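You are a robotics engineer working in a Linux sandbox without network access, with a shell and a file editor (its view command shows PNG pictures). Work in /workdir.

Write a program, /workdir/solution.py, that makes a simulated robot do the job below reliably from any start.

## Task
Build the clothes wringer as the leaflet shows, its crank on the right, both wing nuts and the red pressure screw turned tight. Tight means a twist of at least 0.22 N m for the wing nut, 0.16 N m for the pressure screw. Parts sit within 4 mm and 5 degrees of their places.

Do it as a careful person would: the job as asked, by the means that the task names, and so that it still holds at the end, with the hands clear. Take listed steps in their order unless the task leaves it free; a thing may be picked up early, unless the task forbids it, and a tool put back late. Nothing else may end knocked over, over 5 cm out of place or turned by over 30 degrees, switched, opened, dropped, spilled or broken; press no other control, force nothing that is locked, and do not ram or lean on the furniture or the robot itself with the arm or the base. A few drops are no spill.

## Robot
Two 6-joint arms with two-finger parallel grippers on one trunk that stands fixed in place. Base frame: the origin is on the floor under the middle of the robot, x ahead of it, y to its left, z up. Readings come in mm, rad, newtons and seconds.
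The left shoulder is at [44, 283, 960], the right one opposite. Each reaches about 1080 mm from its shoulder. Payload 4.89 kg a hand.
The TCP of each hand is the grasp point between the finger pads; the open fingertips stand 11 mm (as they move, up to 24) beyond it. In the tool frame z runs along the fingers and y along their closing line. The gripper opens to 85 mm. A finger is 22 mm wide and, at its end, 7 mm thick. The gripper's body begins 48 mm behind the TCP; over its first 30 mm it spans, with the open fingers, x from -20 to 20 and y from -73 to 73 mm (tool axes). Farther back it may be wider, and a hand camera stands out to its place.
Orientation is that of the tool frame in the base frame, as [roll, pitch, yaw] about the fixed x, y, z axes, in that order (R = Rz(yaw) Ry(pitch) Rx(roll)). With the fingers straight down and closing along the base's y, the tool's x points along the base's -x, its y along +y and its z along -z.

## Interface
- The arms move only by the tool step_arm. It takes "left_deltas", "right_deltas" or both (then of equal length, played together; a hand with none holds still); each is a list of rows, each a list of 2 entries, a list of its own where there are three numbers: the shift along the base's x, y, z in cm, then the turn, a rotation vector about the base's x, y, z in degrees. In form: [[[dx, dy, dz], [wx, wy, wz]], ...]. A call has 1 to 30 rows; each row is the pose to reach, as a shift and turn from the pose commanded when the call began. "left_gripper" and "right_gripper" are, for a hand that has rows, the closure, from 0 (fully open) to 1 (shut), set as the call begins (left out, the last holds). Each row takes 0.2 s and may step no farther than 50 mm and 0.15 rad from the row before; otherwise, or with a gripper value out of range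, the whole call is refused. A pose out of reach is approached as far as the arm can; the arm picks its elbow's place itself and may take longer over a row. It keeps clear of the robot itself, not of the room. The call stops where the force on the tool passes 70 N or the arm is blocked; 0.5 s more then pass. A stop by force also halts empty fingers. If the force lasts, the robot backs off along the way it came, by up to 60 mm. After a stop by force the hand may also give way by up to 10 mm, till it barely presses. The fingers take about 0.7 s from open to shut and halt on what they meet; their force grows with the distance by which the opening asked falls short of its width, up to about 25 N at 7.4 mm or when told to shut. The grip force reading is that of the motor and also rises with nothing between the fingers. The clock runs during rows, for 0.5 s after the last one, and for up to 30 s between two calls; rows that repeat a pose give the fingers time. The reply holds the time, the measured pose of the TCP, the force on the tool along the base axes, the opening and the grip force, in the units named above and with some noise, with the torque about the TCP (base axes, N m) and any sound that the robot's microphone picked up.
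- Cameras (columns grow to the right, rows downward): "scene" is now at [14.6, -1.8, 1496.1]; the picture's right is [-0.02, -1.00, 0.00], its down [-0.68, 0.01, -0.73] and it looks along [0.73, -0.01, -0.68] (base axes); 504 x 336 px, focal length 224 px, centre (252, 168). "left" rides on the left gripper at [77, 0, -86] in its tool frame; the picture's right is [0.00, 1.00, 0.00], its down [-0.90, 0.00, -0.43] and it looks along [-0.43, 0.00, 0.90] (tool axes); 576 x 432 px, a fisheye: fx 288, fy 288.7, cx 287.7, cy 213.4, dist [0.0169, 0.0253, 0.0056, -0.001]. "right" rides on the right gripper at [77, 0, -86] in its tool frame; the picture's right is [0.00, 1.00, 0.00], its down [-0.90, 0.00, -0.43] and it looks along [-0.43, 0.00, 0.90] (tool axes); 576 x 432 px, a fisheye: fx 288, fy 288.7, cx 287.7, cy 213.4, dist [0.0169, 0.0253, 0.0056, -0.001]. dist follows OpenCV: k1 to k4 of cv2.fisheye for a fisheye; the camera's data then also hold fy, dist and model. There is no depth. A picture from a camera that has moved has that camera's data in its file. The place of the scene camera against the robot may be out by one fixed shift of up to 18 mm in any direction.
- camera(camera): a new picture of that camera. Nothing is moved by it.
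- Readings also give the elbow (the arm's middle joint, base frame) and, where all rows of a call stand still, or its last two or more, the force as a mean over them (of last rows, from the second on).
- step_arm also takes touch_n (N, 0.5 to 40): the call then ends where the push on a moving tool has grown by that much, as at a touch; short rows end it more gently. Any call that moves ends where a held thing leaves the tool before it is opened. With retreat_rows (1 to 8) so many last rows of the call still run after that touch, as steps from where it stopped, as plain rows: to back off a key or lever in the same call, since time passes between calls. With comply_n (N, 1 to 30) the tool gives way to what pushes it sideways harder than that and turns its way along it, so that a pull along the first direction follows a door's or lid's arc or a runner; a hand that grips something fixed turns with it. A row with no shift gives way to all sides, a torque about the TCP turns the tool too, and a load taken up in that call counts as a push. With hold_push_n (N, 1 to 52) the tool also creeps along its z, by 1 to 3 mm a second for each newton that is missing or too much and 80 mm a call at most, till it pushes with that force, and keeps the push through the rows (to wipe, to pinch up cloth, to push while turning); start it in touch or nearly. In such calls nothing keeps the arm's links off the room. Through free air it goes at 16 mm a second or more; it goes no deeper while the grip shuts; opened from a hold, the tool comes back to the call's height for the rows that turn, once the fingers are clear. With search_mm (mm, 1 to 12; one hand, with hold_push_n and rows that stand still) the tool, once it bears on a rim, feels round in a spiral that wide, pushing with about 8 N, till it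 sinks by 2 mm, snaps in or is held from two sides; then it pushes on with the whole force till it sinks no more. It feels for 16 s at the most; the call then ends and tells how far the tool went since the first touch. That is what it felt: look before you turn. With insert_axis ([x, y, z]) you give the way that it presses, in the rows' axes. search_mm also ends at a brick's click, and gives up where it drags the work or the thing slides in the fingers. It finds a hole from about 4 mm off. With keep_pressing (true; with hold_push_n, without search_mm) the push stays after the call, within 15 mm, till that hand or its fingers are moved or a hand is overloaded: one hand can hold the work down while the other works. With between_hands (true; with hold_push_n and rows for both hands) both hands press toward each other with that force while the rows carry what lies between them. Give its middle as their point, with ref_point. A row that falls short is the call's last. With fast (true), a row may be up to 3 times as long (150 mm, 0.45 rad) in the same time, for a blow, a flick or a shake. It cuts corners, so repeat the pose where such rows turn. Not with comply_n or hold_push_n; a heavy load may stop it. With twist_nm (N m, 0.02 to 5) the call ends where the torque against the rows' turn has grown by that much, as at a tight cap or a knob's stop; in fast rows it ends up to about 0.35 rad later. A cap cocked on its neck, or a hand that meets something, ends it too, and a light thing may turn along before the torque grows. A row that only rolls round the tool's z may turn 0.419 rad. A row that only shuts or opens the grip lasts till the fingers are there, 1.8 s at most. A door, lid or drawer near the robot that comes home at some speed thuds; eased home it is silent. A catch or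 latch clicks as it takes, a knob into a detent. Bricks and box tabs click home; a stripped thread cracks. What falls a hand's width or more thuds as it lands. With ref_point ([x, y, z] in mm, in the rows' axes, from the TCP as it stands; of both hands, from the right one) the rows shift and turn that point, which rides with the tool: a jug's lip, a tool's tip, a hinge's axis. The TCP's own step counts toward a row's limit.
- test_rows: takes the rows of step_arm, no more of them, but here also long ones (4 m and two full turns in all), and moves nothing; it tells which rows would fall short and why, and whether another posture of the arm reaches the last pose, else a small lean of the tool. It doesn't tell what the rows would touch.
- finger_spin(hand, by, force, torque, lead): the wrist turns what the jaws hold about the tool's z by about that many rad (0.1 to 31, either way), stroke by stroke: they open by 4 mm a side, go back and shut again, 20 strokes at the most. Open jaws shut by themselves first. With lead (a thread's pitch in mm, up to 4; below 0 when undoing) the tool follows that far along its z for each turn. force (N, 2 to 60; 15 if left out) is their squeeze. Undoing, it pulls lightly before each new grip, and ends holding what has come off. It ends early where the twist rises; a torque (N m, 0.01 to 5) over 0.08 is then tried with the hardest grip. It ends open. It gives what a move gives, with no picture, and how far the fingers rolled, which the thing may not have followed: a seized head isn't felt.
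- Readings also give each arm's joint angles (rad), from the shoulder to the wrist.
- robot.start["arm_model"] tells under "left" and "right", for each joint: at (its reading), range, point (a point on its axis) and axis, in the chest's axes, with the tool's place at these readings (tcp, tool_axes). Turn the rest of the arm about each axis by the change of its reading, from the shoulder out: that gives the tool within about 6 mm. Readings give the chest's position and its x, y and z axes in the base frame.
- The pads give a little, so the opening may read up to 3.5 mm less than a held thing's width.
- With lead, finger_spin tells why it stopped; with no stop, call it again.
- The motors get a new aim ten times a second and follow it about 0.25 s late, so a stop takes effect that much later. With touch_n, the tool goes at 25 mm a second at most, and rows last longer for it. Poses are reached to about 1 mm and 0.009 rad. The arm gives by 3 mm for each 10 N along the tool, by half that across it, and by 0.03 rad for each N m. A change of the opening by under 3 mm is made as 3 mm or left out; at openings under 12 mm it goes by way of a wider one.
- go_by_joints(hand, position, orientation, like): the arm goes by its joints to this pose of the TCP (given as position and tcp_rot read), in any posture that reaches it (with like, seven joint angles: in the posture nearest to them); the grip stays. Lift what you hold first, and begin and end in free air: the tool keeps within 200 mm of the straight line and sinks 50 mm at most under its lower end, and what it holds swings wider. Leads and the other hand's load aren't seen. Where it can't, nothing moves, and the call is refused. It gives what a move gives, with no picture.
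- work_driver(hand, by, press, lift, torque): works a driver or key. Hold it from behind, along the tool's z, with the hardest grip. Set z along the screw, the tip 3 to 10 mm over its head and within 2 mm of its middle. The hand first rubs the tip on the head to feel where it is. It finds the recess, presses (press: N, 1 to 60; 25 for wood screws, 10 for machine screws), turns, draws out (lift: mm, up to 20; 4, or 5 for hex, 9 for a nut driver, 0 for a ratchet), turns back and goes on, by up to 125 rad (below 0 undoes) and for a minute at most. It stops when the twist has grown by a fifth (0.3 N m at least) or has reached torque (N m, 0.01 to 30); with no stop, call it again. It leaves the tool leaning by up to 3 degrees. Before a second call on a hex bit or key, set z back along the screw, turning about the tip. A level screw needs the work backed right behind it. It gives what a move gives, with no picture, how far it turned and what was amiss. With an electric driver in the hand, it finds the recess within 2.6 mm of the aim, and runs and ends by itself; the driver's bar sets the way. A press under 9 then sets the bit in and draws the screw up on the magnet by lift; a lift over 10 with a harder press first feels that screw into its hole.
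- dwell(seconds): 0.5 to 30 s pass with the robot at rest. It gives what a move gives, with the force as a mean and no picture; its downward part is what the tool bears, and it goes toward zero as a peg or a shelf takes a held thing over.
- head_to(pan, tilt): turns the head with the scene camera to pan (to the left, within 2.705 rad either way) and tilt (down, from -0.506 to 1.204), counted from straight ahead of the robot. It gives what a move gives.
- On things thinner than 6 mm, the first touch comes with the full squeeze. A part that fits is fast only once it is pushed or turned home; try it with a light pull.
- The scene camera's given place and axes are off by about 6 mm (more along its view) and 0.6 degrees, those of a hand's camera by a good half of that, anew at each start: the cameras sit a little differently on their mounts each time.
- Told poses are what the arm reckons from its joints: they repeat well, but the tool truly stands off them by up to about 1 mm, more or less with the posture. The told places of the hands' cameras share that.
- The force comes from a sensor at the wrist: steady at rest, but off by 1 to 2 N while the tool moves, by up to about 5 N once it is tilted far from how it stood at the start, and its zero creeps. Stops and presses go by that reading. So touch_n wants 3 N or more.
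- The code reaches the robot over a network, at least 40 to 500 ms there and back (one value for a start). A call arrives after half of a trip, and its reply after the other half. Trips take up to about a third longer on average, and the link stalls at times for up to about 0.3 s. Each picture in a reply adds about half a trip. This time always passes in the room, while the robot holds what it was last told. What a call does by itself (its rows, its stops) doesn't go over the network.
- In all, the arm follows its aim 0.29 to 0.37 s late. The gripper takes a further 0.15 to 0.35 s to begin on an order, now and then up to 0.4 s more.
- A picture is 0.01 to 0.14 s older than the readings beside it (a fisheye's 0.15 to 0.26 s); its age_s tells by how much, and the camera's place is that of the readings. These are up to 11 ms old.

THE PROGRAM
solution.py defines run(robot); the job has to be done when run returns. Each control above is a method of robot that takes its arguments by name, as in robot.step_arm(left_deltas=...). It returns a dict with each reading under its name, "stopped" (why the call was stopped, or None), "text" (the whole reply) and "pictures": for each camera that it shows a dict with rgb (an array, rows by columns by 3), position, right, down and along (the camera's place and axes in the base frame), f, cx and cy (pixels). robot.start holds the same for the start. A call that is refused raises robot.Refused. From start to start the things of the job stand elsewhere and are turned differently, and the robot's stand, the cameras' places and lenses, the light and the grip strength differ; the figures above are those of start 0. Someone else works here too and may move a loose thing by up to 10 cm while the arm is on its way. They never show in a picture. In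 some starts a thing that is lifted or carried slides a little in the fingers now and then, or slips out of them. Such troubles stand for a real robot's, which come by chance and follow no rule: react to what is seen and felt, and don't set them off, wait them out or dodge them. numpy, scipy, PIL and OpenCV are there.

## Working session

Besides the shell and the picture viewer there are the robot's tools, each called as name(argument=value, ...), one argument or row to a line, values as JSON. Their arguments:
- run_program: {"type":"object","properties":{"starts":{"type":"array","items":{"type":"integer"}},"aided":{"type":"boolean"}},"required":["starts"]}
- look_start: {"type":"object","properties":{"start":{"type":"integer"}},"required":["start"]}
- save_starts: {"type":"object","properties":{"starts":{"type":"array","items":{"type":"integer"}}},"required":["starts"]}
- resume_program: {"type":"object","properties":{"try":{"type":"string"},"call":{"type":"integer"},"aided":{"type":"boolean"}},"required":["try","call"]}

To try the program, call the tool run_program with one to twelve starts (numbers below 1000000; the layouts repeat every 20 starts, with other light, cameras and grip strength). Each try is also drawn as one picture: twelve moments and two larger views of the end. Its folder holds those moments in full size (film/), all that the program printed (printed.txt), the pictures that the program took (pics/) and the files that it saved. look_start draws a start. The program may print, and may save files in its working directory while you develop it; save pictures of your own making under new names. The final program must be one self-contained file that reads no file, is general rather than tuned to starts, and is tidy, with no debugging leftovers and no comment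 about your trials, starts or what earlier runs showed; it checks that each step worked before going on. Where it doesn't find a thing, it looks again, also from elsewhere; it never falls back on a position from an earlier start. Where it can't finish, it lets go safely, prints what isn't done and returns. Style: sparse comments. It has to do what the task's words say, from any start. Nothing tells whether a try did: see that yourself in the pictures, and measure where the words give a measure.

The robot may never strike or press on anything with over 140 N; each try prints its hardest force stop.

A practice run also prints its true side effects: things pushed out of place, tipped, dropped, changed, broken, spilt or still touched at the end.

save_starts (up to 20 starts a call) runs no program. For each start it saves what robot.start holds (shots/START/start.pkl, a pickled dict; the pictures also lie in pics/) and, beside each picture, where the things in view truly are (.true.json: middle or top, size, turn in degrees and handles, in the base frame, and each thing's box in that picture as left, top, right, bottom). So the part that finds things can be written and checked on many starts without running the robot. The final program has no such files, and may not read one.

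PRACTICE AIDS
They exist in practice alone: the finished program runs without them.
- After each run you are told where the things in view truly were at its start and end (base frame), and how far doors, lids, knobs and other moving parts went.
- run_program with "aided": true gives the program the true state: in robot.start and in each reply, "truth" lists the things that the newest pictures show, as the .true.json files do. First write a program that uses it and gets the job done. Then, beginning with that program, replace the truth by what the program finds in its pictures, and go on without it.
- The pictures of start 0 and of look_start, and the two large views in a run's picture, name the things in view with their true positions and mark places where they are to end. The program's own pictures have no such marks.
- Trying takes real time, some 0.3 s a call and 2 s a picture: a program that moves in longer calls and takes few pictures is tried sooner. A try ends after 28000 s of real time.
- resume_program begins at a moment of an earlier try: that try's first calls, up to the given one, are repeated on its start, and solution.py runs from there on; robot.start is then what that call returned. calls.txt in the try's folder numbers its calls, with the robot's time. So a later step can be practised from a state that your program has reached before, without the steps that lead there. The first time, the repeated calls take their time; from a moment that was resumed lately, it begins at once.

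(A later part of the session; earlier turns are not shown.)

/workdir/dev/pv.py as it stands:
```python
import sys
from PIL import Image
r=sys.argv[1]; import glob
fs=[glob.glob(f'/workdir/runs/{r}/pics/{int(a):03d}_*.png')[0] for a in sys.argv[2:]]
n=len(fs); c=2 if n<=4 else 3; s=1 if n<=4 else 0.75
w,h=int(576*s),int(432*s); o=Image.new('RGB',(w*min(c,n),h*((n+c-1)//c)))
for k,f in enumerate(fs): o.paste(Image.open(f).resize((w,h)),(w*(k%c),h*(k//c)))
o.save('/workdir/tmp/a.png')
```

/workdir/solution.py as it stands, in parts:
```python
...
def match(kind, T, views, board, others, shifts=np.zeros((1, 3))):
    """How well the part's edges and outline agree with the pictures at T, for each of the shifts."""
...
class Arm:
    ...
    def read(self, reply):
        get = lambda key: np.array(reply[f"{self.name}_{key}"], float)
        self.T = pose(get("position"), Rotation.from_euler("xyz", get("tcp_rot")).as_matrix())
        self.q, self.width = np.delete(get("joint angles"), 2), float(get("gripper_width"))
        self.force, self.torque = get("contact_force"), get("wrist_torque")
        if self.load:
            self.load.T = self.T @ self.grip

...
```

run_program(
  starts=[200,201,204,205,207,208,210,211,212,214,216,219],
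)

```text
start 200: the program ran to its end; ended at 3256 s after 1514 calls; force stops 0; side effects: none; picture: runs/031_start200/film.png
truly, at the start (base frame, mm): wringer frame middle [827.0, -9.0, 855.0], turned -90.0 degrees; drip pan middle [759.0, 398.0, 753.0], turned 0.0 degrees; wooden bearing middle [870.0, 250.0, 760.0], turned -57.0 degrees; brass bearing middle [614.0, -161.0, 763.0], turned -123.0 degrees; wooden bearing middle [723.0, 9.0, 760.0], turned 97.0 degrees; brass bearing middle [588.0, 15.0, 758.0], turned -113.0 degrees; crank roller middle [771.0, -241.0, 771.0], turned 0.0 degrees; plain roller middle [689.0, 299.0, 768.0], turned 172.0 degrees; leaf spring middle [737.0, -284.0, 761.0], turned 0.0 degrees; top bar middle [683.0, 188.0, 766.0], turned -7.0 degrees; feed board middle [801.0, -359.0, 766.0], turned -4.0 degrees; wing nut middle [658.0, 53.0, 755.0], turned -17.0 degrees; wing nut middle [640.0, -62.0, 755.0], turned 125.0 degrees; pressure screw middle [691.0, -148.0, 758.0], turned -145.0 degrees; red mailer left inner wall middle [740.0, -508.0, 741.0], turned to 0.0 degrees (shut 90.0, open 0.0); wringer parts board middle [767.0, -9.0, 764.0], turned -90.0 degrees
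truly, at the end (base frame, mm): wringer frame middle [827.0, -9.0, 855.0], turned -90.0 degrees; drip pan middle [827.0, -9.0, 778.0], turned 90.0 degrees; wooden bearing middle [828.0, -119.0, 830.0], turned -90.0 degrees; brass bearing middle [827.0, -119.0, 882.0], turned -90.0 degrees; brass bearing middle [828.0, 101.0, 882.0], turned -90.0 degrees; crank roller middle [823.0, -39.0, 809.0], turned -90.0 degrees; plain roller middle [827.0, -9.0, 873.0], turned -90.0 degrees; leaf spring middle [828.0, -9.0, 908.0], turned 90.0 degrees; top bar middle [828.0, -9.0, 939.0], turned 90.0 degrees; feed board middle [781.0, -8.0, 855.0], turned -90.0 degrees; wing nut middle [814.0, 101.0, 959.0], turned 19.0 degrees; wing nut middle [842.0, -119.0, 959.0], turned 63.0 degrees; pressure screw middle [828.0, -9.0, 948.0], turned 82.0 degrees; red mailer left front ear middle [655.0, -591.0, 741.0], turned to -0.0 degrees (shut 90.0, open 0.0); red mailer left inner wall middle [740.0, -508.0, 741.0], turned to 0.0 degrees (shut 90.0, open 0.0); red mailer left wall top middle [740.0, -543.0, 741.0], turned to 0.0 degrees (shut 90.0, open 0.0)
truly, parts that move: red mailer left inner wall turns from 90 (shut) to 0 (open) degrees: 0 at the start, 0 to 0 on the way, 0 at the end; red mailer left wall top turns from 90 (shut) to 0 (open) degrees: 0 at the start, 0 to 0 on the way, 0 at the end; red mailer left front ear turns from 90 (shut) to 0 (open) degrees: -0 at the start, -0 to -0 on the way, -0 at the end; red mailer left outer wall turns from 90 (shut) to 0 (open) degrees: -0 at the start, -0 to -0 on the way, -0 at the end
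The drip pan is in place.
The wooden bearing is in place.
The wooden bearing is in place.
The crank roller is in place.
The plain roller is in place.
The brass bearing is in place.
The brass bearing is in place.
The leaf spring is in place.
The top bar is in place.
The wing nut is in place and has borne a twist of 0.37 N m or more.
The wing nut is in place and has borne a twist of 0.33 N m or more.
The pressure screw is in place and has borne a twist of 0.29 N m or more.
The feed board is in place.
The wringer is built, with both wing nuts and the pressure screw tight.

start 201: the program ran to its end; ended at 3505 s after 1602 calls; force stops 0; side effects: none; picture: runs/031_start201/film.png
truly, at the start (base frame, mm): wringer frame middle [932.0, 14.0, 855.0], turned -89.0 degrees; drip pan middle [756.0, 376.0, 756.0], turned -175.0 degrees; wooden bearing middle [810.0, 151.0, 760.0], turned 9.0 degrees; brass bearing middle [806.0, -94.0, 763.0], turned 85.0 degrees; wooden bearing middle [832.0, 27.0, 760.0], turned 168.0 degrees; brass bearing middle [679.0, -25.0, 753.0], turned -165.0 degrees; crank roller middle [879.0, -219.0, 771.0], turned 1.0 degrees; plain roller middle [844.0, 287.0, 771.0], turned 1.0 degrees; leaf spring middle [845.0, -262.0, 761.0], turned 1.0 degrees; top bar middle [839.0, 208.0, 766.0], turned 1.0 degrees; feed board middle [846.0, -337.0, 766.0], turned 1.0 degrees; wing nut middle [722.0, 92.0, 755.0], turned 112.0 degrees; wing nut middle [783.0, -37.0, 755.0], turned 84.0 degrees; pressure screw middle [728.0, -140.0, 758.0], turned 18.0 degrees
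truly, at the end (base frame, mm): wringer frame middle [932.0, 12.0, 855.0], turned -90.0 degrees; drip pan middle [932.0, 13.0, 778.0], turned -89.0 degrees; wooden bearing middle [931.0, 123.0, 830.0], turned 90.0 degrees; brass bearing middle [932.0, 122.0, 882.0], turned 90.0 degrees; wooden bearing middle [933.0, -98.0, 830.0], turned 90.0 degrees; brass bearing middle [934.0, -97.0, 882.0], turned -90.0 degrees; crank roller middle [927.0, -17.0, 810.0], turned -89.0 degrees; plain roller middle [934.0, 12.0, 873.0], turned 90.0 degrees; leaf spring middle [933.0, 13.0, 908.0], turned 90.0 degrees; top bar middle [933.0, 12.0, 939.0], turned -90.0 degrees; feed board middle [886.0, 13.0, 855.0], turned -90.0 degrees; wing nut middle [917.0, 122.0, 959.0], turned 37.0 degrees; wing nut middle [948.0, -97.0, 959.0], turned 95.0 degrees; pressure screw middle [933.0, 12.0, 948.0], turned 108.0 degrees; red mailer left front ear middle [755.0, -541.0, 741.0], turned to -0.0 degrees (shut 90.0, open 0.0)
truly, parts that move: red mailer left front ear turns from 90 (shut) to 0 (open) degrees: -0 at the start, -0 to -0 on the way, -0 at the end; red mailer left inner wall turns from 90 (shut) to 0 (open) degrees: 0 at the start, 0 to 0 on the way, 0 at the end; red mailer left wall top turns from 90 (shut) to 0 (open) degrees: 0 at the start, 0 to 0 on the way, 0 at the end; red mailer left outer wall turns from 90 (shut) to 0 (open) degrees: -0 at the start, -0 to -0 on the way, -0 at the end
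The drip pan is in place.
The wooden bearing is in place.
The wooden bearing is in place.
The crank roller is in place.
The plain roller is in place.
The brass bearing is in place.
The brass bearing is in place.
The leaf spring is in place.
The top bar is in place.
The wing nut is in place and has borne a twist of 0.29 N m or more.
The wing nut is in place and has borne a twist of 0.37 N m or more.
The pressure screw is in place and has borne a twist of 0.76 N m or more.
The feed board is in place.
The wringer is built, with both wing nuts and the pressure screw tight.

start 204: the program ran to its end; ended at 5212 s after 2436 calls; force stops 0; side effects: none; picture: runs/031_start204/film.png
truly, at the start (base frame, mm): wringer frame middle [947.0, -58.0, 855.0], turned -90.0 degrees; drip pan middle [861.0, 294.0, 756.0], turned 0.0 degrees; wooden bearing middle [789.0, 40.0, 760.0], turned -159.0 degrees; brass bearing middle [815.0, -213.0, 763.0], turned 0.0 degrees; wooden bearing middle [786.0, -119.0, 760.0], turned 52.0 degrees; brass bearing middle [838.0, -100.0, 763.0], turned 75.0 degrees; crank roller middle [892.0, -289.0, 771.0], turned 0.0 degrees; plain roller middle [861.0, 216.0, 771.0], turned 0.0 degrees; leaf spring middle [858.0, -333.0, 761.0], turned 0.0 degrees; top bar middle [887.0, 139.0, 766.0], turned 174.0 degrees; feed board middle [926.0, -440.0, 764.0], turned 168.0 degrees; wing nut middle [714.0, -12.0, 748.0], turned 164.0 degrees; wing nut middle [711.0, -80.0, 748.0], turned -24.0 degrees; pressure screw middle [695.0, -166.0, 749.0], turned 60.0 degrees
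truly, at the end (base frame, mm): wringer frame middle [948.0, -60.0, 855.0], turned -90.0 degrees; drip pan middle [948.0, -59.0, 778.0], turned -90.0 degrees; wooden bearing middle [948.0, 50.0, 830.0], turned -90.0 degrees; brass bearing middle [949.0, -169.0, 882.0], turned -90.0 degrees; wooden bearing middle [948.0, -169.0, 830.0], turned 90.0 degrees; brass bearing middle [949.0, 50.0, 882.0], turned 90.0 degrees; crank roller middle [943.0, -89.0, 810.0], turned -90.0 degrees; plain roller middle [949.0, -59.0, 873.0], turned 90.0 degrees; leaf spring middle [949.0, -59.0, 908.0], turned 90.0 degrees; top bar middle [949.0, -59.0, 939.0], turned -90.0 degrees; feed board middle [902.0, -59.0, 855.0], turned -90.0 degrees; wing nut middle [934.0, 50.0, 959.0], turned 26.0 degrees; wing nut middle [963.0, -169.0, 959.0], turned 32.0 degrees; pressure screw middle [949.0, -59.0, 948.0], turned 75.0 degrees
truly, parts that move: red mailer left inner wall turns from 90 (shut) to 0 (open) degrees: 0 at the start, 0 to 0 on the way, 0 at the end; red mailer left wall top turns from 90 (shut) to 0 (open) degrees: 0 at the start, 0 to 0 on the way, 0 at the end; red mailer left outer wall turns from 90 (shut) to 0 (open) degrees: -0 at the start, -0 to -0 on the way, -0 at the end; red mailer left front ear turns from 90 (shut) to 0 (open) degrees: -0 at the start, -0 to -0 on the way, -0 at the end; red mailer left back ear turns from 90 (shut) to 0 (open) degrees: 0 at the start, 0 to 0 on the way, 0 at the end
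The drip pan is in place.
The wooden bearing is in place.
The wooden bearing is in place.
The crank roller is in place.
The plain roller is in place.
The brass bearing is in place.
The brass bearing is in place.
The leaf spring is in place.
Trying again: the part slipped out of the fingers.
The top bar is in place.
The wing nut is in place and has borne a twist of 0.44 N m or more.
The wing nut is in place and has borne a twist of 0.41 N m or more.
The pressure screw is in place and has borne a twist of 0.47 N m or more.
The feed board is in place.
The wringer is built, with both wing nuts and the pressure screw tight.

start 205: the program ran to its end; ended at 4597 s after 2045 calls; force stops 0; side effects: none; picture: runs/031_start205/film.png
truly, at the start (base frame, mm): wringer frame middle [985.0, -140.0, 855.0], turned -91.0 degrees; drip pan middle [890.0, 215.0, 756.0], turned -5.0 degrees; wooden bearing middle [847.0, -52.0, 760.0], turned 106.0 degrees; brass bearing middle [765.0, -40.0, 763.0], turned 65.0 degrees; wooden bearing middle [848.0, -240.0, 760.0], turned -161.0 degrees; brass bearing middle [776.0, -293.0, 763.0], turned 0.0 degrees; crank roller middle [923.0, -370.0, 771.0], turned -1.0 degrees; plain roller middle [907.0, 136.0, 771.0], turned -1.0 degrees; leaf spring middle [888.0, -412.0, 761.0], turned -1.0 degrees; top bar middle [847.0, 77.0, 766.0], turned 1.0 degrees; feed board middle [891.0, -509.0, 766.0], turned 172.0 degrees; wing nut middle [804.0, -175.0, 759.0], turned -1.0 degrees; pressure screw middle [749.0, -213.0, 753.0], turned -1.0 degrees
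truly, at the end (base frame, mm): wringer frame middle [985.0, -139.0, 855.0], turned -91.0 degrees; drip pan middle [985.0, -139.0, 778.0], turned -91.0 degrees; brass bearing middle [989.0, -29.0, 882.0], turned 89.0 degrees; brass bearing middle [984.0, -249.0, 882.0], turned -91.0 degrees; crank roller middle [979.0, -168.0, 810.0], turned -91.0 degrees; plain roller middle [987.0, -139.0, 873.0], turned -91.0 degrees; leaf spring middle [987.0, -138.0, 908.0], turned 89.0 degrees; top bar middle [985.0, -138.0, 939.0], turned -91.0 degrees; feed board middle [940.0, -137.0, 855.0], turned -91.0 degrees; wing nut middle [974.0, -29.0, 959.0], turned 82.0 degrees; wing nut middle [998.0, -249.0, 959.0], turned 47.0 degrees; pressure screw middle [985.0, -138.0, 948.0], turned 74.0 degrees
truly, parts that move: red mailer left inner wall turns from 90 (shut) to 0 (open) degrees: 0 at the start, 0 to 0 on the way, 0 at the end; red mailer left wall top turns from 90 (shut) to 0 (open) degrees: 0 at the start, 0 to 0 on the way, 0 at the end; red mailer left outer wall turns from 90 (shut) to 0 (open) degrees: -0 at the start, -0 to -0 on the way, -0 at the end
The drip pan is in place.
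The wooden bearing is in place.
The wooden bearing is in place.
The crank roller is in place.
The plain roller is in place.
The brass bearing is in place.
The brass bearing is in place.
The leaf spring is in place.
The top bar is in place.
The wing nut is in place and has borne a twist of 0.31 N m or more.
Trying again: the part does not go in.
Trying again: the part does not go in.
Trying again: the part does not go in.
The wing nut is in place and has borne a twist of 0.40 N m or more.
The pressure screw is in place and has borne a twist of 0.86 N m or more.
The feed board is in place.
The wringer is built, with both wing nuts and the pressure screw tight.

start 207: the program ran to its end; ended at 4099 s after 1855 calls; force stops 0; side effects: none; picture: runs/031_start207/film.png
truly, at the start (base frame, mm): wringer frame middle [931.0, 113.0, 855.0], turned -91.0 degrees; drip pan middle [833.0, 491.0, 756.0], turned 169.0 degrees; wooden bearing middle [707.0, -35.0, 760.0], turned -128.0 degrees; brass bearing middle [753.0, -33.0, 763.0], turned 92.0 degrees; wooden bearing middle [719.0, 203.0, 760.0], turned 152.0 degrees; brass bearing middle [785.0, 185.0, 763.0], turned -132.0 degrees; crank roller middle [872.0, -118.0, 771.0], turned -1.0 degrees; plain roller middle [850.0, 388.0, 771.0], turned -1.0 degrees; leaf spring middle [837.0, -161.0, 761.0], turned -1.0 degrees; top bar middle [844.0, 309.0, 766.0], turned -1.0 degrees; feed board middle [836.0, -236.0, 766.0], turned -1.0 degrees; wing nut middle [801.0, 133.0, 755.0], turned -75.0 degrees; wing nut middle [700.0, 86.0, 750.0], turned -103.0 degrees; pressure screw middle [752.0, 53.0, 758.0], turned 86.0 degrees; wringer parts board middle [871.0, 114.0, 764.0], turned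 -91.0 degrees
truly, at the end (base frame, mm): wringer frame middle [931.0, 112.0, 855.0], turned -91.0 degrees; drip pan middle [931.0, 112.0, 778.0], turned -91.0 degrees; wooden bearing middle [930.0, 1.0, 830.0], turned -91.0 degrees; brass bearing middle [929.0, 1.0, 882.0], turned 89.0 degrees; wooden bearing middle [934.0, 223.0, 830.0], turned 89.0 degrees; brass bearing middle [933.0, 222.0, 882.0], turned -91.0 degrees; crank roller middle [926.0, 83.0, 809.0], turned -91.0 degrees; plain roller middle [931.0, 112.0, 873.0], turned -91.0 degrees; leaf spring middle [931.0, 111.0, 908.0], turned -91.0 degrees; top bar middle [931.0, 113.0, 939.0], turned -91.0 degrees; feed board middle [885.0, 112.0, 855.0], turned -91.0 degrees; wing nut middle [944.0, 2.0, 959.0], turned 57.0 degrees; wing nut middle [919.0, 222.0, 959.0], turned 14.0 degrees; pressure screw middle [931.0, 113.0, 948.0], turned 104.0 degrees; red mailer left front ear middle [755.0, -491.0, 741.0], turned to -0.0 degrees (shut 90.0, open 0.0)
truly, parts that move: red mailer left inner wall turns from 90 (shut) to 0 (open) degrees: 0 at the start, 0 to 0 on the way, 0 at the end; red mailer left front ear turns from 90 (shut) to 0 (open) degrees: -0 at the start, -0 to -0 on the way, -0 at the end; red mailer left outer wall turns from 90 (shut) to 0 (open) degrees: -0 at the start, -0 to -0 on the way, -0 at the end; red mailer left wall top turns from 90 (shut) to 0 (open) degrees: 0 at the start, 0 to 0 on the way, 0 at the end; red mailer left back ear turns from 90 (shut) to 0 (open) degrees: 0 at the start, 0 to 0 on the way, 0 at the end
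The drip pan is in place.
The wooden bearing is in place.
The wooden bearing is in place.
The crank roller is in place.
The plain roller is in place.
The brass bearing is in place.
The brass bearing is in place.
The leaf spring is in place.
The top bar is in place.
Trying again: the part slipped out of the fingers.
The wing nut is in place and has borne a twist of 0.44 N m or more.
The wing nut is in place and has borne a twist of 0.31 N m or more.
The pressure screw is in place and has borne a twist of 0.83 N m or more.
Trying again: the part slipped out of the fingers.
The feed board is in place.
The wringer is built, with both wing nuts and the pressure screw tight.

start 208: the program ran to its end; ended at 4581 s after 1914 calls; force stops 0; side effects: none; picture: runs/031_start208/film.png
truly, at the start (base frame, mm): wringer frame middle [948.0, 54.0, 855.0], turned -90.0 degrees; drip pan middle [927.0, 426.0, 756.0], turned 24.0 degrees; wooden bearing middle [760.0, 173.0, 760.0], turned -44.0 degrees; brass bearing middle [695.0, 18.0, 754.0], turned 74.0 degrees; wooden bearing middle [841.0, 151.0, 760.0], turned -19.0 degrees; brass bearing middle [691.0, 94.0, 754.0], turned -135.0 degrees; crank roller middle [893.0, -177.0, 771.0], turned 0.0 degrees; plain roller middle [863.0, 328.0, 771.0], turned 0.0 degrees; leaf spring middle [858.0, -221.0, 761.0], turned 0.0 degrees; top bar middle [858.0, 249.0, 766.0], turned 0.0 degrees; feed board middle [885.0, -304.0, 766.0], turned -168.0 degrees; wing nut middle [768.0, 74.0, 759.0], turned 0.0 degrees; wing nut middle [820.0, 24.0, 755.0], turned -4.0 degrees; pressure screw middle [737.0, -41.0, 758.0], turned 158.0 degrees; red mailer left inner wall middle [840.0, -458.0, 741.0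], turned to 0.0 degrees (shut 90.0, open 0.0); red mailer left wall top middle [840.0, -493.0, 741.0], turned to 0.0 degrees (shut 90.0, open 0.0)
truly, at the end (base frame, mm): wringer frame middle [947.0, 53.0, 855.0], turned -90.0 degrees; drip pan middle [947.0, 53.0, 778.0], turned 90.0 degrees; wooden bearing middle [948.0, -57.0, 830.0], turned -90.0 degrees; brass bearing middle [947.0, -56.0, 882.0], turned 90.0 degrees; wooden bearing middle [949.0, 163.0, 830.0], turned -90.0 degrees; brass bearing middle [948.0, 163.0, 882.0], turned -90.0 degrees; crank roller middle [943.0, 24.0, 809.0], turned -90.0 degrees; plain roller middle [947.0, 54.0, 873.0], turned -90.0 degrees; leaf spring middle [948.0, 54.0, 908.0], turned -90.0 degrees; top bar middle [948.0, 53.0, 939.0], turned -90.0 degrees; feed board middle [901.0, 53.0, 855.0], turned -90.0 degrees; wing nut middle [934.0, 163.0, 959.0], turned 70.0 degrees; pressure screw middle [948.0, 53.0, 948.0], turned 75.0 degrees; red mailer left front ear middle [755.0, -541.0, 741.0], turned to -0.0 degrees (shut 90.0, open 0.0)
truly, parts that move: red mailer left inner wall turns from 90 (shut) to 0 (open) degrees: 0 at the start, 0 to 0 on the way, 0 at the end; red mailer left wall top turns from 90 (shut) to 0 (open) degrees: 0 at the start, 0 to 0 on the way, 0 at the end; red mailer left front ear turns from 90 (shut) to 0 (open) degrees: -0 at the start, -0 to -0 on the way, -0 at the end; red mailer left outer wall turns from 90 (shut) to 0 (open) degrees: -0 at the start, -0 to -0 on the way, -0 at the end
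The drip pan is in place.
The wooden bearing is in place.
The wooden bearing is in place.
The crank roller is in place.
The plain roller is in place.
The brass bearing is in place.
The brass bearing is in place.
The leaf spring is in place.
The top bar is in place.
The wing nut is in place and has borne a twist of 0.49 N m or more.
The wing nut is in place and has borne a twist of 0.32 N m or more.
Trying again: the part does not go in.
The pressure screw is in place and has borne a twist of 0.58 N m or more.
Trying again: the part slipped out of the fingers.
The feed board is in place.
The wringer is built, with both wing nuts and the pressure screw tight.

start 210: the program ran to its end; ended at 3490 s after 1637 calls; force stops 0; side effects: none; picture: runs/031_start210/film.png
truly, at the start (base frame, mm): wringer frame middle [937.0, 105.0, 855.0], turned -89.0 degrees; drip pan middle [847.0, 456.0, 756.0], turned 1.0 degrees; wooden bearing middle [738.0, 241.0, 760.0], turned 38.0 degrees; brass bearing middle [791.0, 205.0, 763.0], turned 168.0 degrees; wooden bearing middle [782.0, 80.0, 760.0], turned 61.0 degrees; brass bearing middle [784.0, -46.0, 763.0], turned -34.0 degrees; crank roller middle [885.0, -127.0, 771.0], turned 1.0 degrees; plain roller middle [849.0, 378.0, 771.0], turned 1.0 degrees; leaf spring middle [851.0, -171.0, 761.0], turned 1.0 degrees; top bar middle [845.0, 299.0, 766.0], turned 1.0 degrees; feed board middle [821.0, -299.0, 761.0], turned -22.0 degrees; wing nut middle [690.0, 115.0, 747.0], turned 49.0 degrees; wing nut middle [697.0, 20.0, 746.0], turned -128.0 degrees; pressure screw middle [872.0, -53.0, 758.0], turned -177.0 degrees
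truly, at the end (base frame, mm): wringer frame middle [937.0, 105.0, 855.0], turned -89.0 degrees; drip pan middle [937.0, 105.0, 778.0], turned 91.0 degrees; wooden bearing middle [938.0, 214.0, 830.0], turned -89.0 degrees; brass bearing middle [939.0, -5.0, 882.0], turned 91.0 degrees; wooden bearing middle [940.0, -6.0, 830.0], turned 91.0 degrees; brass bearing middle [937.0, 214.0, 882.0], turned -89.0 degrees; crank roller middle [933.0, 75.0, 809.0], turned -89.0 degrees; plain roller middle [938.0, 105.0, 873.0], turned -90.0 degrees; leaf spring middle [937.0, 104.0, 908.0], turned -89.0 degrees; top bar middle [938.0, 105.0, 939.0], turned -90.0 degrees; feed board middle [892.0, 105.0, 855.0], turned -89.0 degrees; wing nut middle [923.0, 215.0, 959.0], turned 24.0 degrees; wing nut middle [954.0, -5.0, 959.0], turned 43.0 degrees; pressure screw middle [938.0, 105.0, 948.0], turned 77.0 degrees; red mailer left front ear middle [755.0, -491.0, 741.0], turned to -0.0 degrees (shut 90.0, open 0.0)
truly, parts that move: red mailer left inner wall turns from 90 (shut) to 0 (open) degrees: 0 at the start, 0 to 0 on the way, 0 at the end; red mailer left front ear turns from 90 (shut) to 0 (open) degrees: -0 at the start, -0 to -0 on the way, -0 at the end; red mailer left wall top turns from 90 (shut) to 0 (open) degrees: 0 at the start, 0 to 0 on the way, 0 at the end; red mailer left outer wall turns from 90 (shut) to 0 (open) degrees: -0 at the start, -0 to -0 on the way, -0 at the end
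The drip pan is in place.
The wooden bearing is in place.
The wooden bearing is in place.
The crank roller is in place.
The plain roller is in place.
Trying again: the part slipped out of the fingers.
The brass bearing is in place.
The brass bearing is in place.
The leaf spring is in place.
The top bar is in place.
The wing nut is in place and has borne a twist of 0.37 N m or more.
The wing nut is in place and has borne a twist of 0.52 N m or more.
The pressure screw is in place and has borne a twist of 1.32 N m or more.
The feed board is in place.
The wringer is built, with both wing nuts and the pressure screw tight.

start 211: the program ran to its end; ended at 4463 s after 2073 calls; force stops 0; side effects: none; picture: runs/031_start211/film.png
truly, at the start (base frame, mm): wringer frame middle [935.0, 40.0, 855.0], turned -90.0 degrees; drip pan middle [816.0, 403.0, 756.0], turned 173.0 degrees; wooden bearing middle [814.0, -47.0, 760.0], turned -39.0 degrees; brass bearing middle [833.0, 71.0, 763.0], turned 85.0 degrees; wooden bearing middle [717.0, 140.0, 760.0], turned 137.0 degrees; brass bearing middle [693.0, 13.0, 754.0], turned 103.0 degrees; crank roller middle [879.0, -192.0, 771.0], turned 0.0 degrees; plain roller middle [850.0, 314.0, 771.0], turned 0.0 degrees; leaf spring middle [845.0, -235.0, 761.0], turned 0.0 degrees; top bar middle [895.0, 242.0, 766.0], turned -2.0 degrees; feed board middle [861.0, -329.0, 766.0], turned 166.0 degrees; wing nut middle [721.0, 65.0, 755.0], turned 93.0 degrees; wing nut middle [750.0, -34.0, 755.0], turned 166.0 degrees; pressure screw middle [698.0, -111.0, 758.0], turned 84.0 degrees
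truly, at the end (base frame, mm): wringer frame middle [935.0, 40.0, 855.0], turned -90.0 degrees; drip pan middle [936.0, 39.0, 778.0], turned -90.0 degrees; brass bearing middle [937.0, 150.0, 882.0], turned 90.0 degrees; wooden bearing middle [936.0, 151.0, 830.0], turned 90.0 degrees; brass bearing middle [936.0, -70.0, 882.0], turned 90.0 degrees; crank roller middle [930.0, 11.0, 810.0], turned -90.0 degrees; plain roller middle [937.0, 40.0, 873.0], turned 90.0 degrees; leaf spring middle [937.0, 41.0, 908.0], turned 90.0 degrees; top bar middle [936.0, 39.0, 939.0], turned -90.0 degrees; feed board middle [890.0, 40.0, 855.0], turned -90.0 degrees; wing nut middle [922.0, 150.0, 959.0], turned 34.0 degrees; pressure screw middle [936.0, 39.0, 948.0], turned 90.0 degrees; red mailer left front ear middle [755.0, -541.0, 741.0], turned to -0.0 degrees (shut 90.0, open 0.0)
truly, parts that move: red mailer left front ear turns from 90 (shut) to 0 (open) degrees: -0 at the start, -0 to -0 on the way, -0 at the end; red mailer left inner wall turns from 90 (shut) to 0 (open) degrees: 0 at the start, 0 to 0 on the way, 0 at the end; red mailer left wall top turns from 90 (shut) to 0 (open) degrees: 0 at the start, 0 to 0 on the way, 0 at the end
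The drip pan is in place.
The wooden bearing is in place.
The wooden bearing is in place.
The crank roller is in place.
The plain roller is in place.
The brass bearing is in place.
The brass bearing is in place.
The leaf spring is in place.
The top bar is in place.
The wing nut is in place and has borne a twist of 0.29 N m or more.
The wing nut is in place and has borne a twist of 0.34 N m or more.
The pressure screw is in place and has borne a twist of 0.65 N m or more.
Trying again: the part slipped out of the fingers.
The feed board is in place.
The wringer is built, with both wing nuts and the pressure screw tight.

start 212: the program ran to its end; ended at 3498 s after 1448 calls; force stops 0; side effects: none; picture: runs/031_start212/film.png
truly, at the start (base frame, mm): wringer frame middle [835.0, 90.0, 855.0], turned -90.0 degrees; drip pan middle [750.0, 442.0, 756.0], turned 0.0 degrees; wooden bearing middle [590.0, 71.0, 751.0], turned -94.0 degrees; brass bearing middle [736.0, 133.0, 763.0], turned -172.0 degrees; wooden bearing middle [603.0, 145.0, 758.0], turned 121.0 degrees; brass bearing middle [595.0, -25.0, 758.0], turned -63.0 degrees; crank roller middle [779.0, -142.0, 771.0], turned 0.0 degrees; plain roller middle [750.0, 364.0, 771.0], turned 0.0 degrees; leaf spring middle [745.0, -185.0, 761.0], turned 0.0 degrees; top bar middle [745.0, 285.0, 766.0], turned 0.0 degrees; feed board middle [776.0, -306.0, 761.0], turned 150.0 degrees; wing nut middle [670.0, 135.0, 755.0], turned -107.0 degrees; wing nut middle [647.0, 79.0, 755.0], turned 35.0 degrees; pressure screw middle [697.0, -58.0, 758.0], turned -5.0 degrees; wringer parts board middle [775.0, 90.0, 764.0], turned -90.0 degrees
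truly, at the end (base frame, mm): wringer frame middle [835.0, 90.0, 855.0], turned -90.0 degrees; drip pan middle [835.0, 90.0, 778.0], turned 90.0 degrees; wooden bearing middle [836.0, -21.0, 830.0], turned -90.0 degrees; brass bearing middle [836.0, 200.0, 882.0], turned 90.0 degrees; wooden bearing middle [837.0, 200.0, 830.0], turned -90.0 degrees; brass bearing middle [835.0, -20.0, 882.0], turned -90.0 degrees; crank roller middle [831.0, 61.0, 809.0], turned -90.0 degrees; plain roller middle [835.0, 90.0, 873.0], turned -90.0 degrees; leaf spring middle [835.0, 90.0, 908.0], turned -90.0 degrees; top bar middle [835.0, 90.0, 939.0], turned 90.0 degrees; feed board middle [790.0, 91.0, 855.0], turned -90.0 degrees; wing nut middle [822.0, 200.0, 959.0], turned 19.0 degrees; wing nut middle [850.0, -20.0, 959.0], turned 91.0 degrees; pressure screw middle [835.0, 90.0, 948.0], turned 105.0 degrees; red mailer left front ear middle [655.0, -491.0, 741.0], turned to -0.0 degrees (shut 90.0, open 0.0); red mailer front wall middle [654.0, -600.0, 741.0], turned to 0.0 degrees (shut 90.0, open 0.0)
truly, parts that move: red mailer left inner wall turns from 90 (shut) to 0 (open) degrees: 0 at the start, 0 to 0 on the way, 0 at the end; red mailer left front ear turns from 90 (shut) to 0 (open) degrees: -0 at the start, -0 to -0 on the way, -0 at the end; red mailer front wall turns from 90 (shut) to 0 (open) degrees: 0 at the start, 0 to 0 on the way, 0 at the end; red mailer left wall top turns from 90 (shut) to 0 (open) degrees: 0 at the start, 0 to 0 on the way, 0 at the end
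The drip pan is in place.
The wooden bearing is in place.
The wooden bearing is in place.
The crank roller is in place.
The plain roller is in place.
The brass bearing is in place.
The brass bearing is in place.
The leaf spring is in place.
The top bar is in place.
The wing nut is in place and has borne a twist of 0.38 N m or more.
The wing nut is in place and has borne a twist of 0.53 N m or more.
The pressure screw is in place and has borne a twist of 0.63 N m or more.
The feed board is in place.
The wringer is built, with both wing nuts and the pressure screw tight.

start 214: the program ran to its end; ended at 2986 s after 1297 calls; force stops 0; side effects: none; picture: runs/031_start214/film.png
truly, at the start (base frame, mm): wringer frame middle [842.0, -45.0, 855.0], turned -89.0 degrees; drip pan middle [735.0, 307.0, 756.0], turned 7.0 degrees; wooden bearing middle [606.0, -40.0, 756.0], turned -180.0 degrees; brass bearing middle [798.0, -200.0, 763.0], turned 5.0 degrees; wooden bearing middle [620.0, 60.0, 760.0], turned -94.0 degrees; brass bearing middle [669.0, 55.0, 763.0], turned 104.0 degrees; crank roller middle [790.0, -278.0, 771.0], turned 1.0 degrees; plain roller middle [752.0, 227.0, 771.0], turned 1.0 degrees; leaf spring middle [756.0, -322.0, 761.0], turned 1.0 degrees; top bar middle [749.0, 148.0, 766.0], turned 1.0 degrees; feed board middle [796.0, -453.0, 756.0], turned 179.0 degrees; wing nut middle [604.0, 12.0, 747.0], turned -73.0 degrees; wing nut middle [676.0, -26.0, 756.0], turned -117.0 degrees; pressure screw middle [604.0, -139.0, 750.0], turned 161.0 degrees; red mailer left inner wall middle [740.0, -558.0, 741.0], turned to 0.0 degrees (shut 90.0, open 0.0); wringer parts board middle [782.0, -46.0, 764.0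], turned -89.0 degrees
truly, at the end (base frame, mm): wringer frame middle [842.0, -45.0, 855.0], turned -89.0 degrees; drip pan middle [842.0, -46.0, 778.0], turned 91.0 degrees; wooden bearing middle [845.0, -155.0, 830.0], turned -89.0 degrees; brass bearing middle [844.0, -155.0, 882.0], turned -89.0 degrees; brass bearing middle [841.0, 65.0, 882.0], turned 91.0 degrees; crank roller middle [838.0, -75.0, 809.0], turned -89.0 degrees; plain roller middle [842.0, -45.0, 873.0], turned 91.0 degrees; leaf spring middle [843.0, -45.0, 908.0], turned 91.0 degrees; top bar middle [843.0, -46.0, 939.0], turned 91.0 degrees; feed board middle [796.0, -46.0, 855.0], turned -89.0 degrees; wing nut middle [859.0, -155.0, 959.0], turned 107.0 degrees; wing nut middle [827.0, 64.0, 959.0], turned 35.0 degrees; pressure screw middle [843.0, -46.0, 948.0], turned 106.0 degrees; red mailer left front ear middle [655.0, -641.0, 741.0], turned to -0.0 degrees (shut 90.0, open 0.0); red mailer left inner wall middle [740.0, -558.0, 741.0], turned to 0.0 degrees (shut 90.0, open 0.0); red mailer left wall top middle [740.0, -593.0, 741.0], turned to 0.0 degrees (shut 90.0, open 0.0)
truly, parts that move: red mailer left inner wall turns from 90 (shut) to 0 (open) degrees: 0 at the start, 0 to 0 on the way, 0 at the end; red mailer left front ear turns from 90 (shut) to 0 (open) degrees: -0 at the start, -0 to -0 on the way, -0 at the end; red mailer left wall top turns from 90 (shut) to 0 (open) degrees: 0 at the start, 0 to 0 on the way, 0 at the end; red mailer left outer wall turns from 90 (shut) to 0 (open) degrees: -0 at the start, -0 to -0 on the way, -0 at the end; red mailer left back ear turns from 90 (shut) to 0 (open) degrees: 0 at the start, 0 to 0 on the way, 0 at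 the end
The drip pan is in place.
The wooden bearing is in place.
The wooden bearing is in place.
The crank roller is in place.
The plain roller is in place.
The brass bearing is in place.
Trying again: the fingers met something.
The brass bearing is in place.
The leaf spring is in place.
The top bar is in place.
The wing nut is in place and has borne a twist of 0.32 N m or more.
The wing nut is in place and has borne a twist of 0.38 N m or more.
The pressure screw is in place and has borne a twist of 0.28 N m or more.
Trying again: the part slipped out of the fingers.
The feed board is in place.
The wringer is built, with both wing nuts and the pressure screw tight.

start 216: the program ran to its end; ended at 3127 s after 1320 calls; force stops 0; side effects: none; picture: runs/031_start216/film.png
truly, at the start (base frame, mm): wringer frame middle [831.0, 11.0, 855.0], turned -90.0 degrees; drip pan middle [782.0, 365.0, 756.0], turned -178.0 degrees; wooden bearing middle [668.0, 43.0, 760.0], turned 146.0 degrees; brass bearing middle [737.0, -56.0, 763.0], turned -1.0 degrees; wooden bearing middle [596.0, -14.0, 757.0], turned -137.0 degrees; brass bearing middle [613.0, 100.0, 763.0], turned 166.0 degrees; crank roller middle [776.0, -220.0, 771.0], turned 0.0 degrees; plain roller middle [746.0, 285.0, 771.0], turned 0.0 degrees; leaf spring middle [741.0, -264.0, 761.0], turned 0.0 degrees; top bar middle [741.0, 206.0, 766.0], turned 0.0 degrees; feed board middle [675.0, -319.0, 766.0], turned 2.0 degrees; wing nut middle [593.0, 41.0, 747.0], turned -155.0 degrees; wing nut middle [702.0, -7.0, 755.0], turned 77.0 degrees; pressure screw middle [592.0, -102.0, 750.0], turned 18.0 degrees; red mailer left inner wall middle [740.0, -458.0, 741.0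], turned to 0.0 degrees (shut 90.0, open 0.0); red mailer left wall top middle [740.0, -493.0, 741.0], turned to 0.0 degrees (shut 90.0, open 0.0)
truly, at the end (base frame, mm): wringer frame middle [831.0, 11.0, 855.0], turned -90.0 degrees; drip pan middle [832.0, 12.0, 778.0], turned -90.0 degrees; wooden bearing middle [833.0, 122.0, 830.0], turned 90.0 degrees; brass bearing middle [832.0, 121.0, 882.0], turned 90.0 degrees; wooden bearing middle [833.0, -100.0, 830.0], turned 90.0 degrees; brass bearing middle [832.0, -99.0, 882.0], turned -90.0 degrees; crank roller middle [827.0, -18.0, 809.0], turned -90.0 degrees; plain roller middle [831.0, 11.0, 873.0], turned -90.0 degrees; leaf spring middle [832.0, 11.0, 908.0], turned 90.0 degrees; top bar middle [832.0, 11.0, 939.0], turned -90.0 degrees; feed board middle [785.0, 12.0, 855.0], turned -90.0 degrees; wing nut middle [847.0, -99.0, 959.0], turned 74.0 degrees; wing nut middle [818.0, 121.0, 959.0], turned -1.0 degrees; pressure screw middle [832.0, 11.0, 948.0], turned 105.0 degrees; red mailer left front ear middle [655.0, -541.0, 741.0], turned to -0.0 degrees (shut 90.0, open 0.0); red mailer left inner wall middle [740.0, -458.0, 741.0], turned to 0.0 degrees (shut 90.0, open 0.0)
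truly, parts that move: red mailer left inner wall turns from 90 (shut) to 0 (open) degrees: 0 at the start, 0 to 0 on the way, 0 at the end; red mailer left wall top turns from 90 (shut) to 0 (open) degrees: 0 at the start, 0 to 0 on the way, 0 at the end; red mailer left front ear turns from 90 (shut) to 0 (open) degrees: -0 at the start, -0 to -0 on the way, -0 at the end; red mailer left outer wall turns from 90 (shut) to 0 (open) degrees: -0 at the start, -0 to -0 on the way, -0 at the end
The drip pan is in place.
The wooden bearing is in place.
The wooden bearing is in place.
The crank roller is in place.
The plain roller is in place.
The brass bearing is in place.
The brass bearing is in place.
The leaf spring is in place.
The top bar is in place.
The wing nut is in place and has borne a twist of 0.37 N m or more.
The wing nut is in place and has borne a twist of 0.37 N m or more.
The pressure screw is in place and has borne a twist of 0.37 N m or more.
The feed board is in place.
The wringer is built, with both wing nuts and the pressure screw tight.

start 219: the program ran to its end; ended at 3385 s after 1461 calls; force stops 0; side effects: none; picture: runs/031_start219/film.png
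truly, at the start (base frame, mm): wringer frame middle [935.0, -10.0, 855.0], turned -90.0 degrees; drip pan middle [934.0, 384.0, 756.0], turned 17.0 degrees; wooden bearing middle [802.0, 398.0, 751.0], turned 179.0 degrees; brass bearing middle [839.0, -107.0, 763.0], turned 96.0 degrees; wooden bearing middle [827.0, -149.0, 760.0], turned 4.0 degrees; brass bearing middle [694.0, 16.0, 758.0], turned -14.0 degrees; crank roller middle [879.0, -242.0, 771.0], turned 0.0 degrees; plain roller middle [848.0, 277.0, 769.0], turned -172.0 degrees; leaf spring middle [845.0, -285.0, 761.0], turned 0.0 degrees; top bar middle [845.0, 185.0, 766.0], turned 0.0 degrees; feed board middle [930.0, -346.0, 766.0], turned 4.0 degrees; wing nut middle [755.0, 43.0, 755.0], turned -96.0 degrees; wing nut middle [737.0, -65.0, 755.0], turned 38.0 degrees; pressure screw middle [722.0, -144.0, 758.0], turned -139.0 degrees; red mailer left inner wall middle [840.0, -508.0, 741.0], turned to 0.0 degrees (shut 90.0, open 0.0); red mailer left front ear middle [755.0, -591.0, 741.0], turned to -0.0 degrees (shut 90.0, open 0.0)
truly, at the end (base frame, mm): wringer frame middle [935.0, -11.0, 855.0], turned -90.0 degrees; drip pan middle [936.0, -11.0, 778.0], turned 89.0 degrees; brass bearing middle [936.0, 100.0, 882.0], turned 90.0 degrees; wooden bearing middle [937.0, 100.0, 830.0], turned -90.0 degrees; brass bearing middle [935.0, -121.0, 882.0], turned -90.0 degrees; crank roller middle [931.0, -40.0, 809.0], turned -90.0 degrees; plain roller middle [935.0, -11.0, 873.0], turned 90.0 degrees; leaf spring middle [935.0, -10.0, 908.0], turned 90.0 degrees; top bar middle [936.0, -10.0, 939.0], turned 90.0 degrees; feed board middle [889.0, -10.0, 855.0], turned -90.0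 degrees; wing nut middle [922.0, 99.0, 959.0], turned 79.0 degrees; wing nut middle [950.0, -121.0, 959.0], turned 91.0 degrees; pressure screw middle [936.0, -10.0, 948.0], turned 105.0 degrees; red mailer left front ear middle [755.0, -591.0, 741.0], turned to -0.0 degrees (shut 90.0, open 0.0)
truly, parts that move: red mailer left inner wall turns from 90 (shut) to 0 (open) degrees: 0 at the start, 0 to 0 on the way, 0 at the end; red mailer left front ear turns from 90 (shut) to 0 (open) degrees: -0 at the start, -0 to -0 on the way, -0 at the end; red mailer left wall top turns from 90 (shut) to 0 (open) degrees: 0 at the start, 0 to 0 on the way, 0 at the end
Trying again: the part slipped out of the fingers.
Trying again: the fingers missed the part.
Trying again: the fingers met something.
The drip pan is in place.
The wooden bearing is in place.
The wooden bearing is in place.
The crank roller is in place.
The plain roller is in place.
The brass bearing is in place.
The brass bearing is in place.
The leaf spring is in place.
The top bar is in place.
The wing nut is in place and has borne a twist of 0.29 N m or more.
The wing nut is in place and has borne a twist of 0.57 N m or more.
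The pressure screw is in place and has borne a twist of 1.08 N m or more.
The feed board is in place.
The wringer is built, with both wing nuts and the pressure screw tight.
```

```bash
cd /workdir && cmp solution.py tmp/final_v2.py && cmp solution.py runs/031_start200/solution.py && echo same
grep -h "Trying" runs/031_start*/printed.txt | sort | uniq -c
python3 - <<'E'
import glob,re
from PIL import Image,ImageDraw
runs=sorted(glob.glob('/workdir/runs/031_start*'))
o=Image.new('RGB',(4*400,3*300))
for k,r in enumerate(runs):
    fs=sorted(glob.glob(r+'/pics/*.png'),key=lambda f:int(re.match(r'\d+',f.split('/')[-1]).group()))
    im=Image.open(fs[-1]).convert('RGB').resize((400,300)); ImageDraw.Draw(im).text((4,4),r[-3:]+' '+fs[-1].split('/')[-1],fill=(255,0,255)); o.paste(im,(400*(k%4),300*(k//4)))
    if r[-3:] in('208','211','205'): print(r[-3:],[f.split('/')[-1][:-4] for f in fs[-34:]])
o.save('/workdir/tmp/ends031.png')
E
```

```text
same
      2 Trying again: the fingers met something.
      1 Trying again: the fingers missed the part.
      4 Trying again: the part does not go in.
      8 Trying again: the part slipped out of the fingers.
205 ['1848_left', '1855_right', '1856_left', '1859_right', '1861_left', '2015_left', '2017_left', '2020_right', '2022_right', '2025_right', '2027_right', '2029_right', '2031_left', '2045_left', '2047_left', '2050_right', '2052_right', '2055_left', '2057_left', '2060_right', '2062_right', '2064_right', '2072_right', '2076_right', '2077_left', '2086_left', '2087_right', '2091_left', '2093_right', '2096_left', '2097_right', '2099_right', '2114_left', '2115_right']
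208 ['1870_right', '1872_right', '1874_left', '1888_left', '1890_left', '1893_right', '1895_right', '1897_right', '1899_right', '1901_right', '1903_right', '1905_right', '1913_right', '1919_left', '1921_left', '1923_left', '1926_right', '1928_right', '1930_right', '1932_right', '1934_right', '1936_right', '1945_right', '1949_right', '1950_left', '1959_left', '1960_right', '1964_left', '1966_right', '1969_left', '1970_right', '1972_right', '1982_left', '1983_right']
211 ['2028_left', '2030_left', '2033_right', '2035_left', '2049_left', '2051_left', '2054_right', '2056_right', '2059_left', '2061_left', '2064_right', '2066_right', '2068_right', '2079_left', '2081_left', '2083_left', '2087_right', '2089_right', '2091_right', '2093_right', '2095_right', '2097_right', '2105_right', '2109_right', '2110_left', '2119_left', '2120_right', '2124_left', '2126_right', '2129_left', '2130_right', '2132_right', '2144_left', '2145_right']
```

View /workdir/tmp/ends031.png

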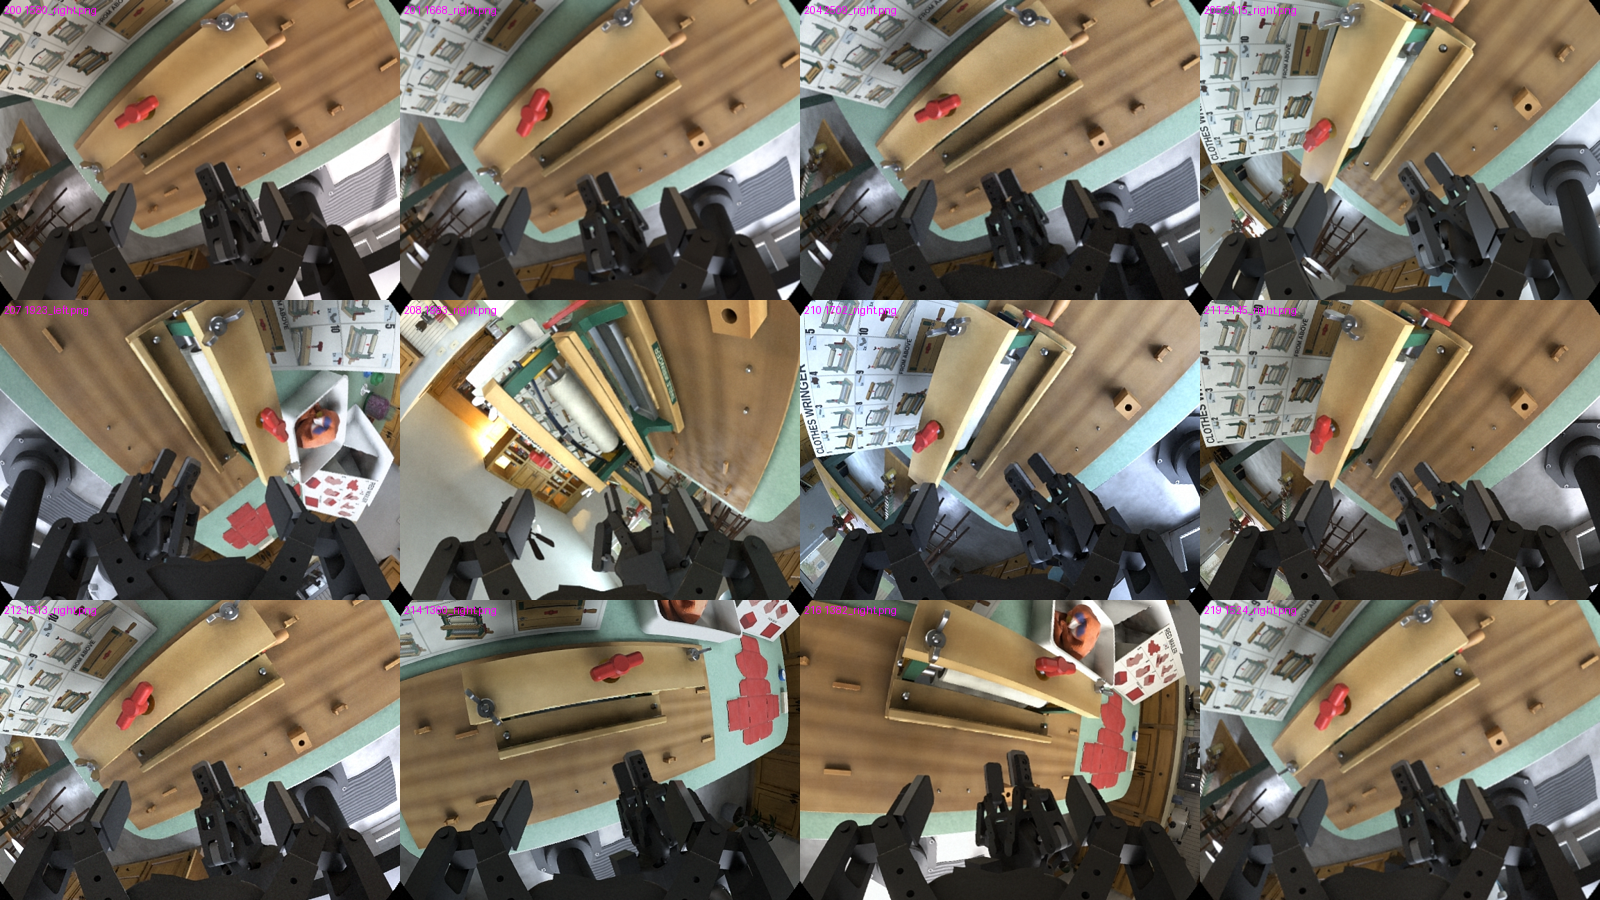

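```bash
cd /workdir && python3 dev/pv.py 031_start208 1960 1966 1969 1970 1972 1982
```

```text
(no output)
```

View /workdir/tmp/a.png

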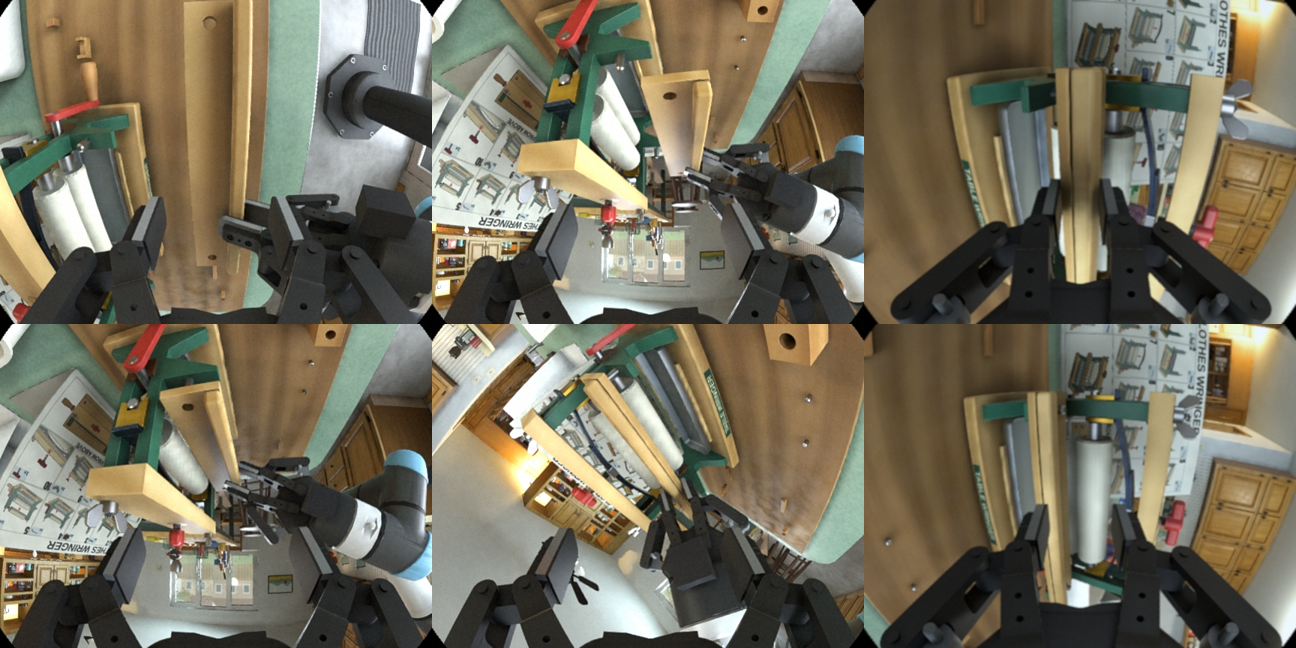

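```bash
cd /workdir && python3 -m pyflakes solution.py 2>&1 | head; python3 -c "
import ast;t=ast.parse(open('solution.py').read());print('ok',[n.name for n in t.body if isinstance(n,ast.FunctionDef)][-1])"; grep -nE "open\(|pickle|np\.load|imread|imwrite|truth|note\(|time\.sleep" solution.py; grep -n "print(" solution.py
```

```text
python3.13: No module named pyflakes
ok run
913:def footprint(shape, T, points):
941:    taken = np.any([footprint(shape, T, grid) for shape, T in known], 0).reshape(len(xs), -1)
953:        outline = np.float32(footprint(kind.painted, lying, box(cells, cells, [0]))).reshape(len(cells), -1)
2249:            print(f"The {kind.name} is in place{tightness}.")
2274:                print(f"Trying again: {trouble}.")
2289:        print("The wringer is built, with both wing nuts and the pressure screw tight.")
2291:        print(f"Stopped: {trouble}. Not done: {', '.join(kind.name for kind, _ in steps)}.")
2295:        print(f"The hands are not clear: {trouble}.")
```

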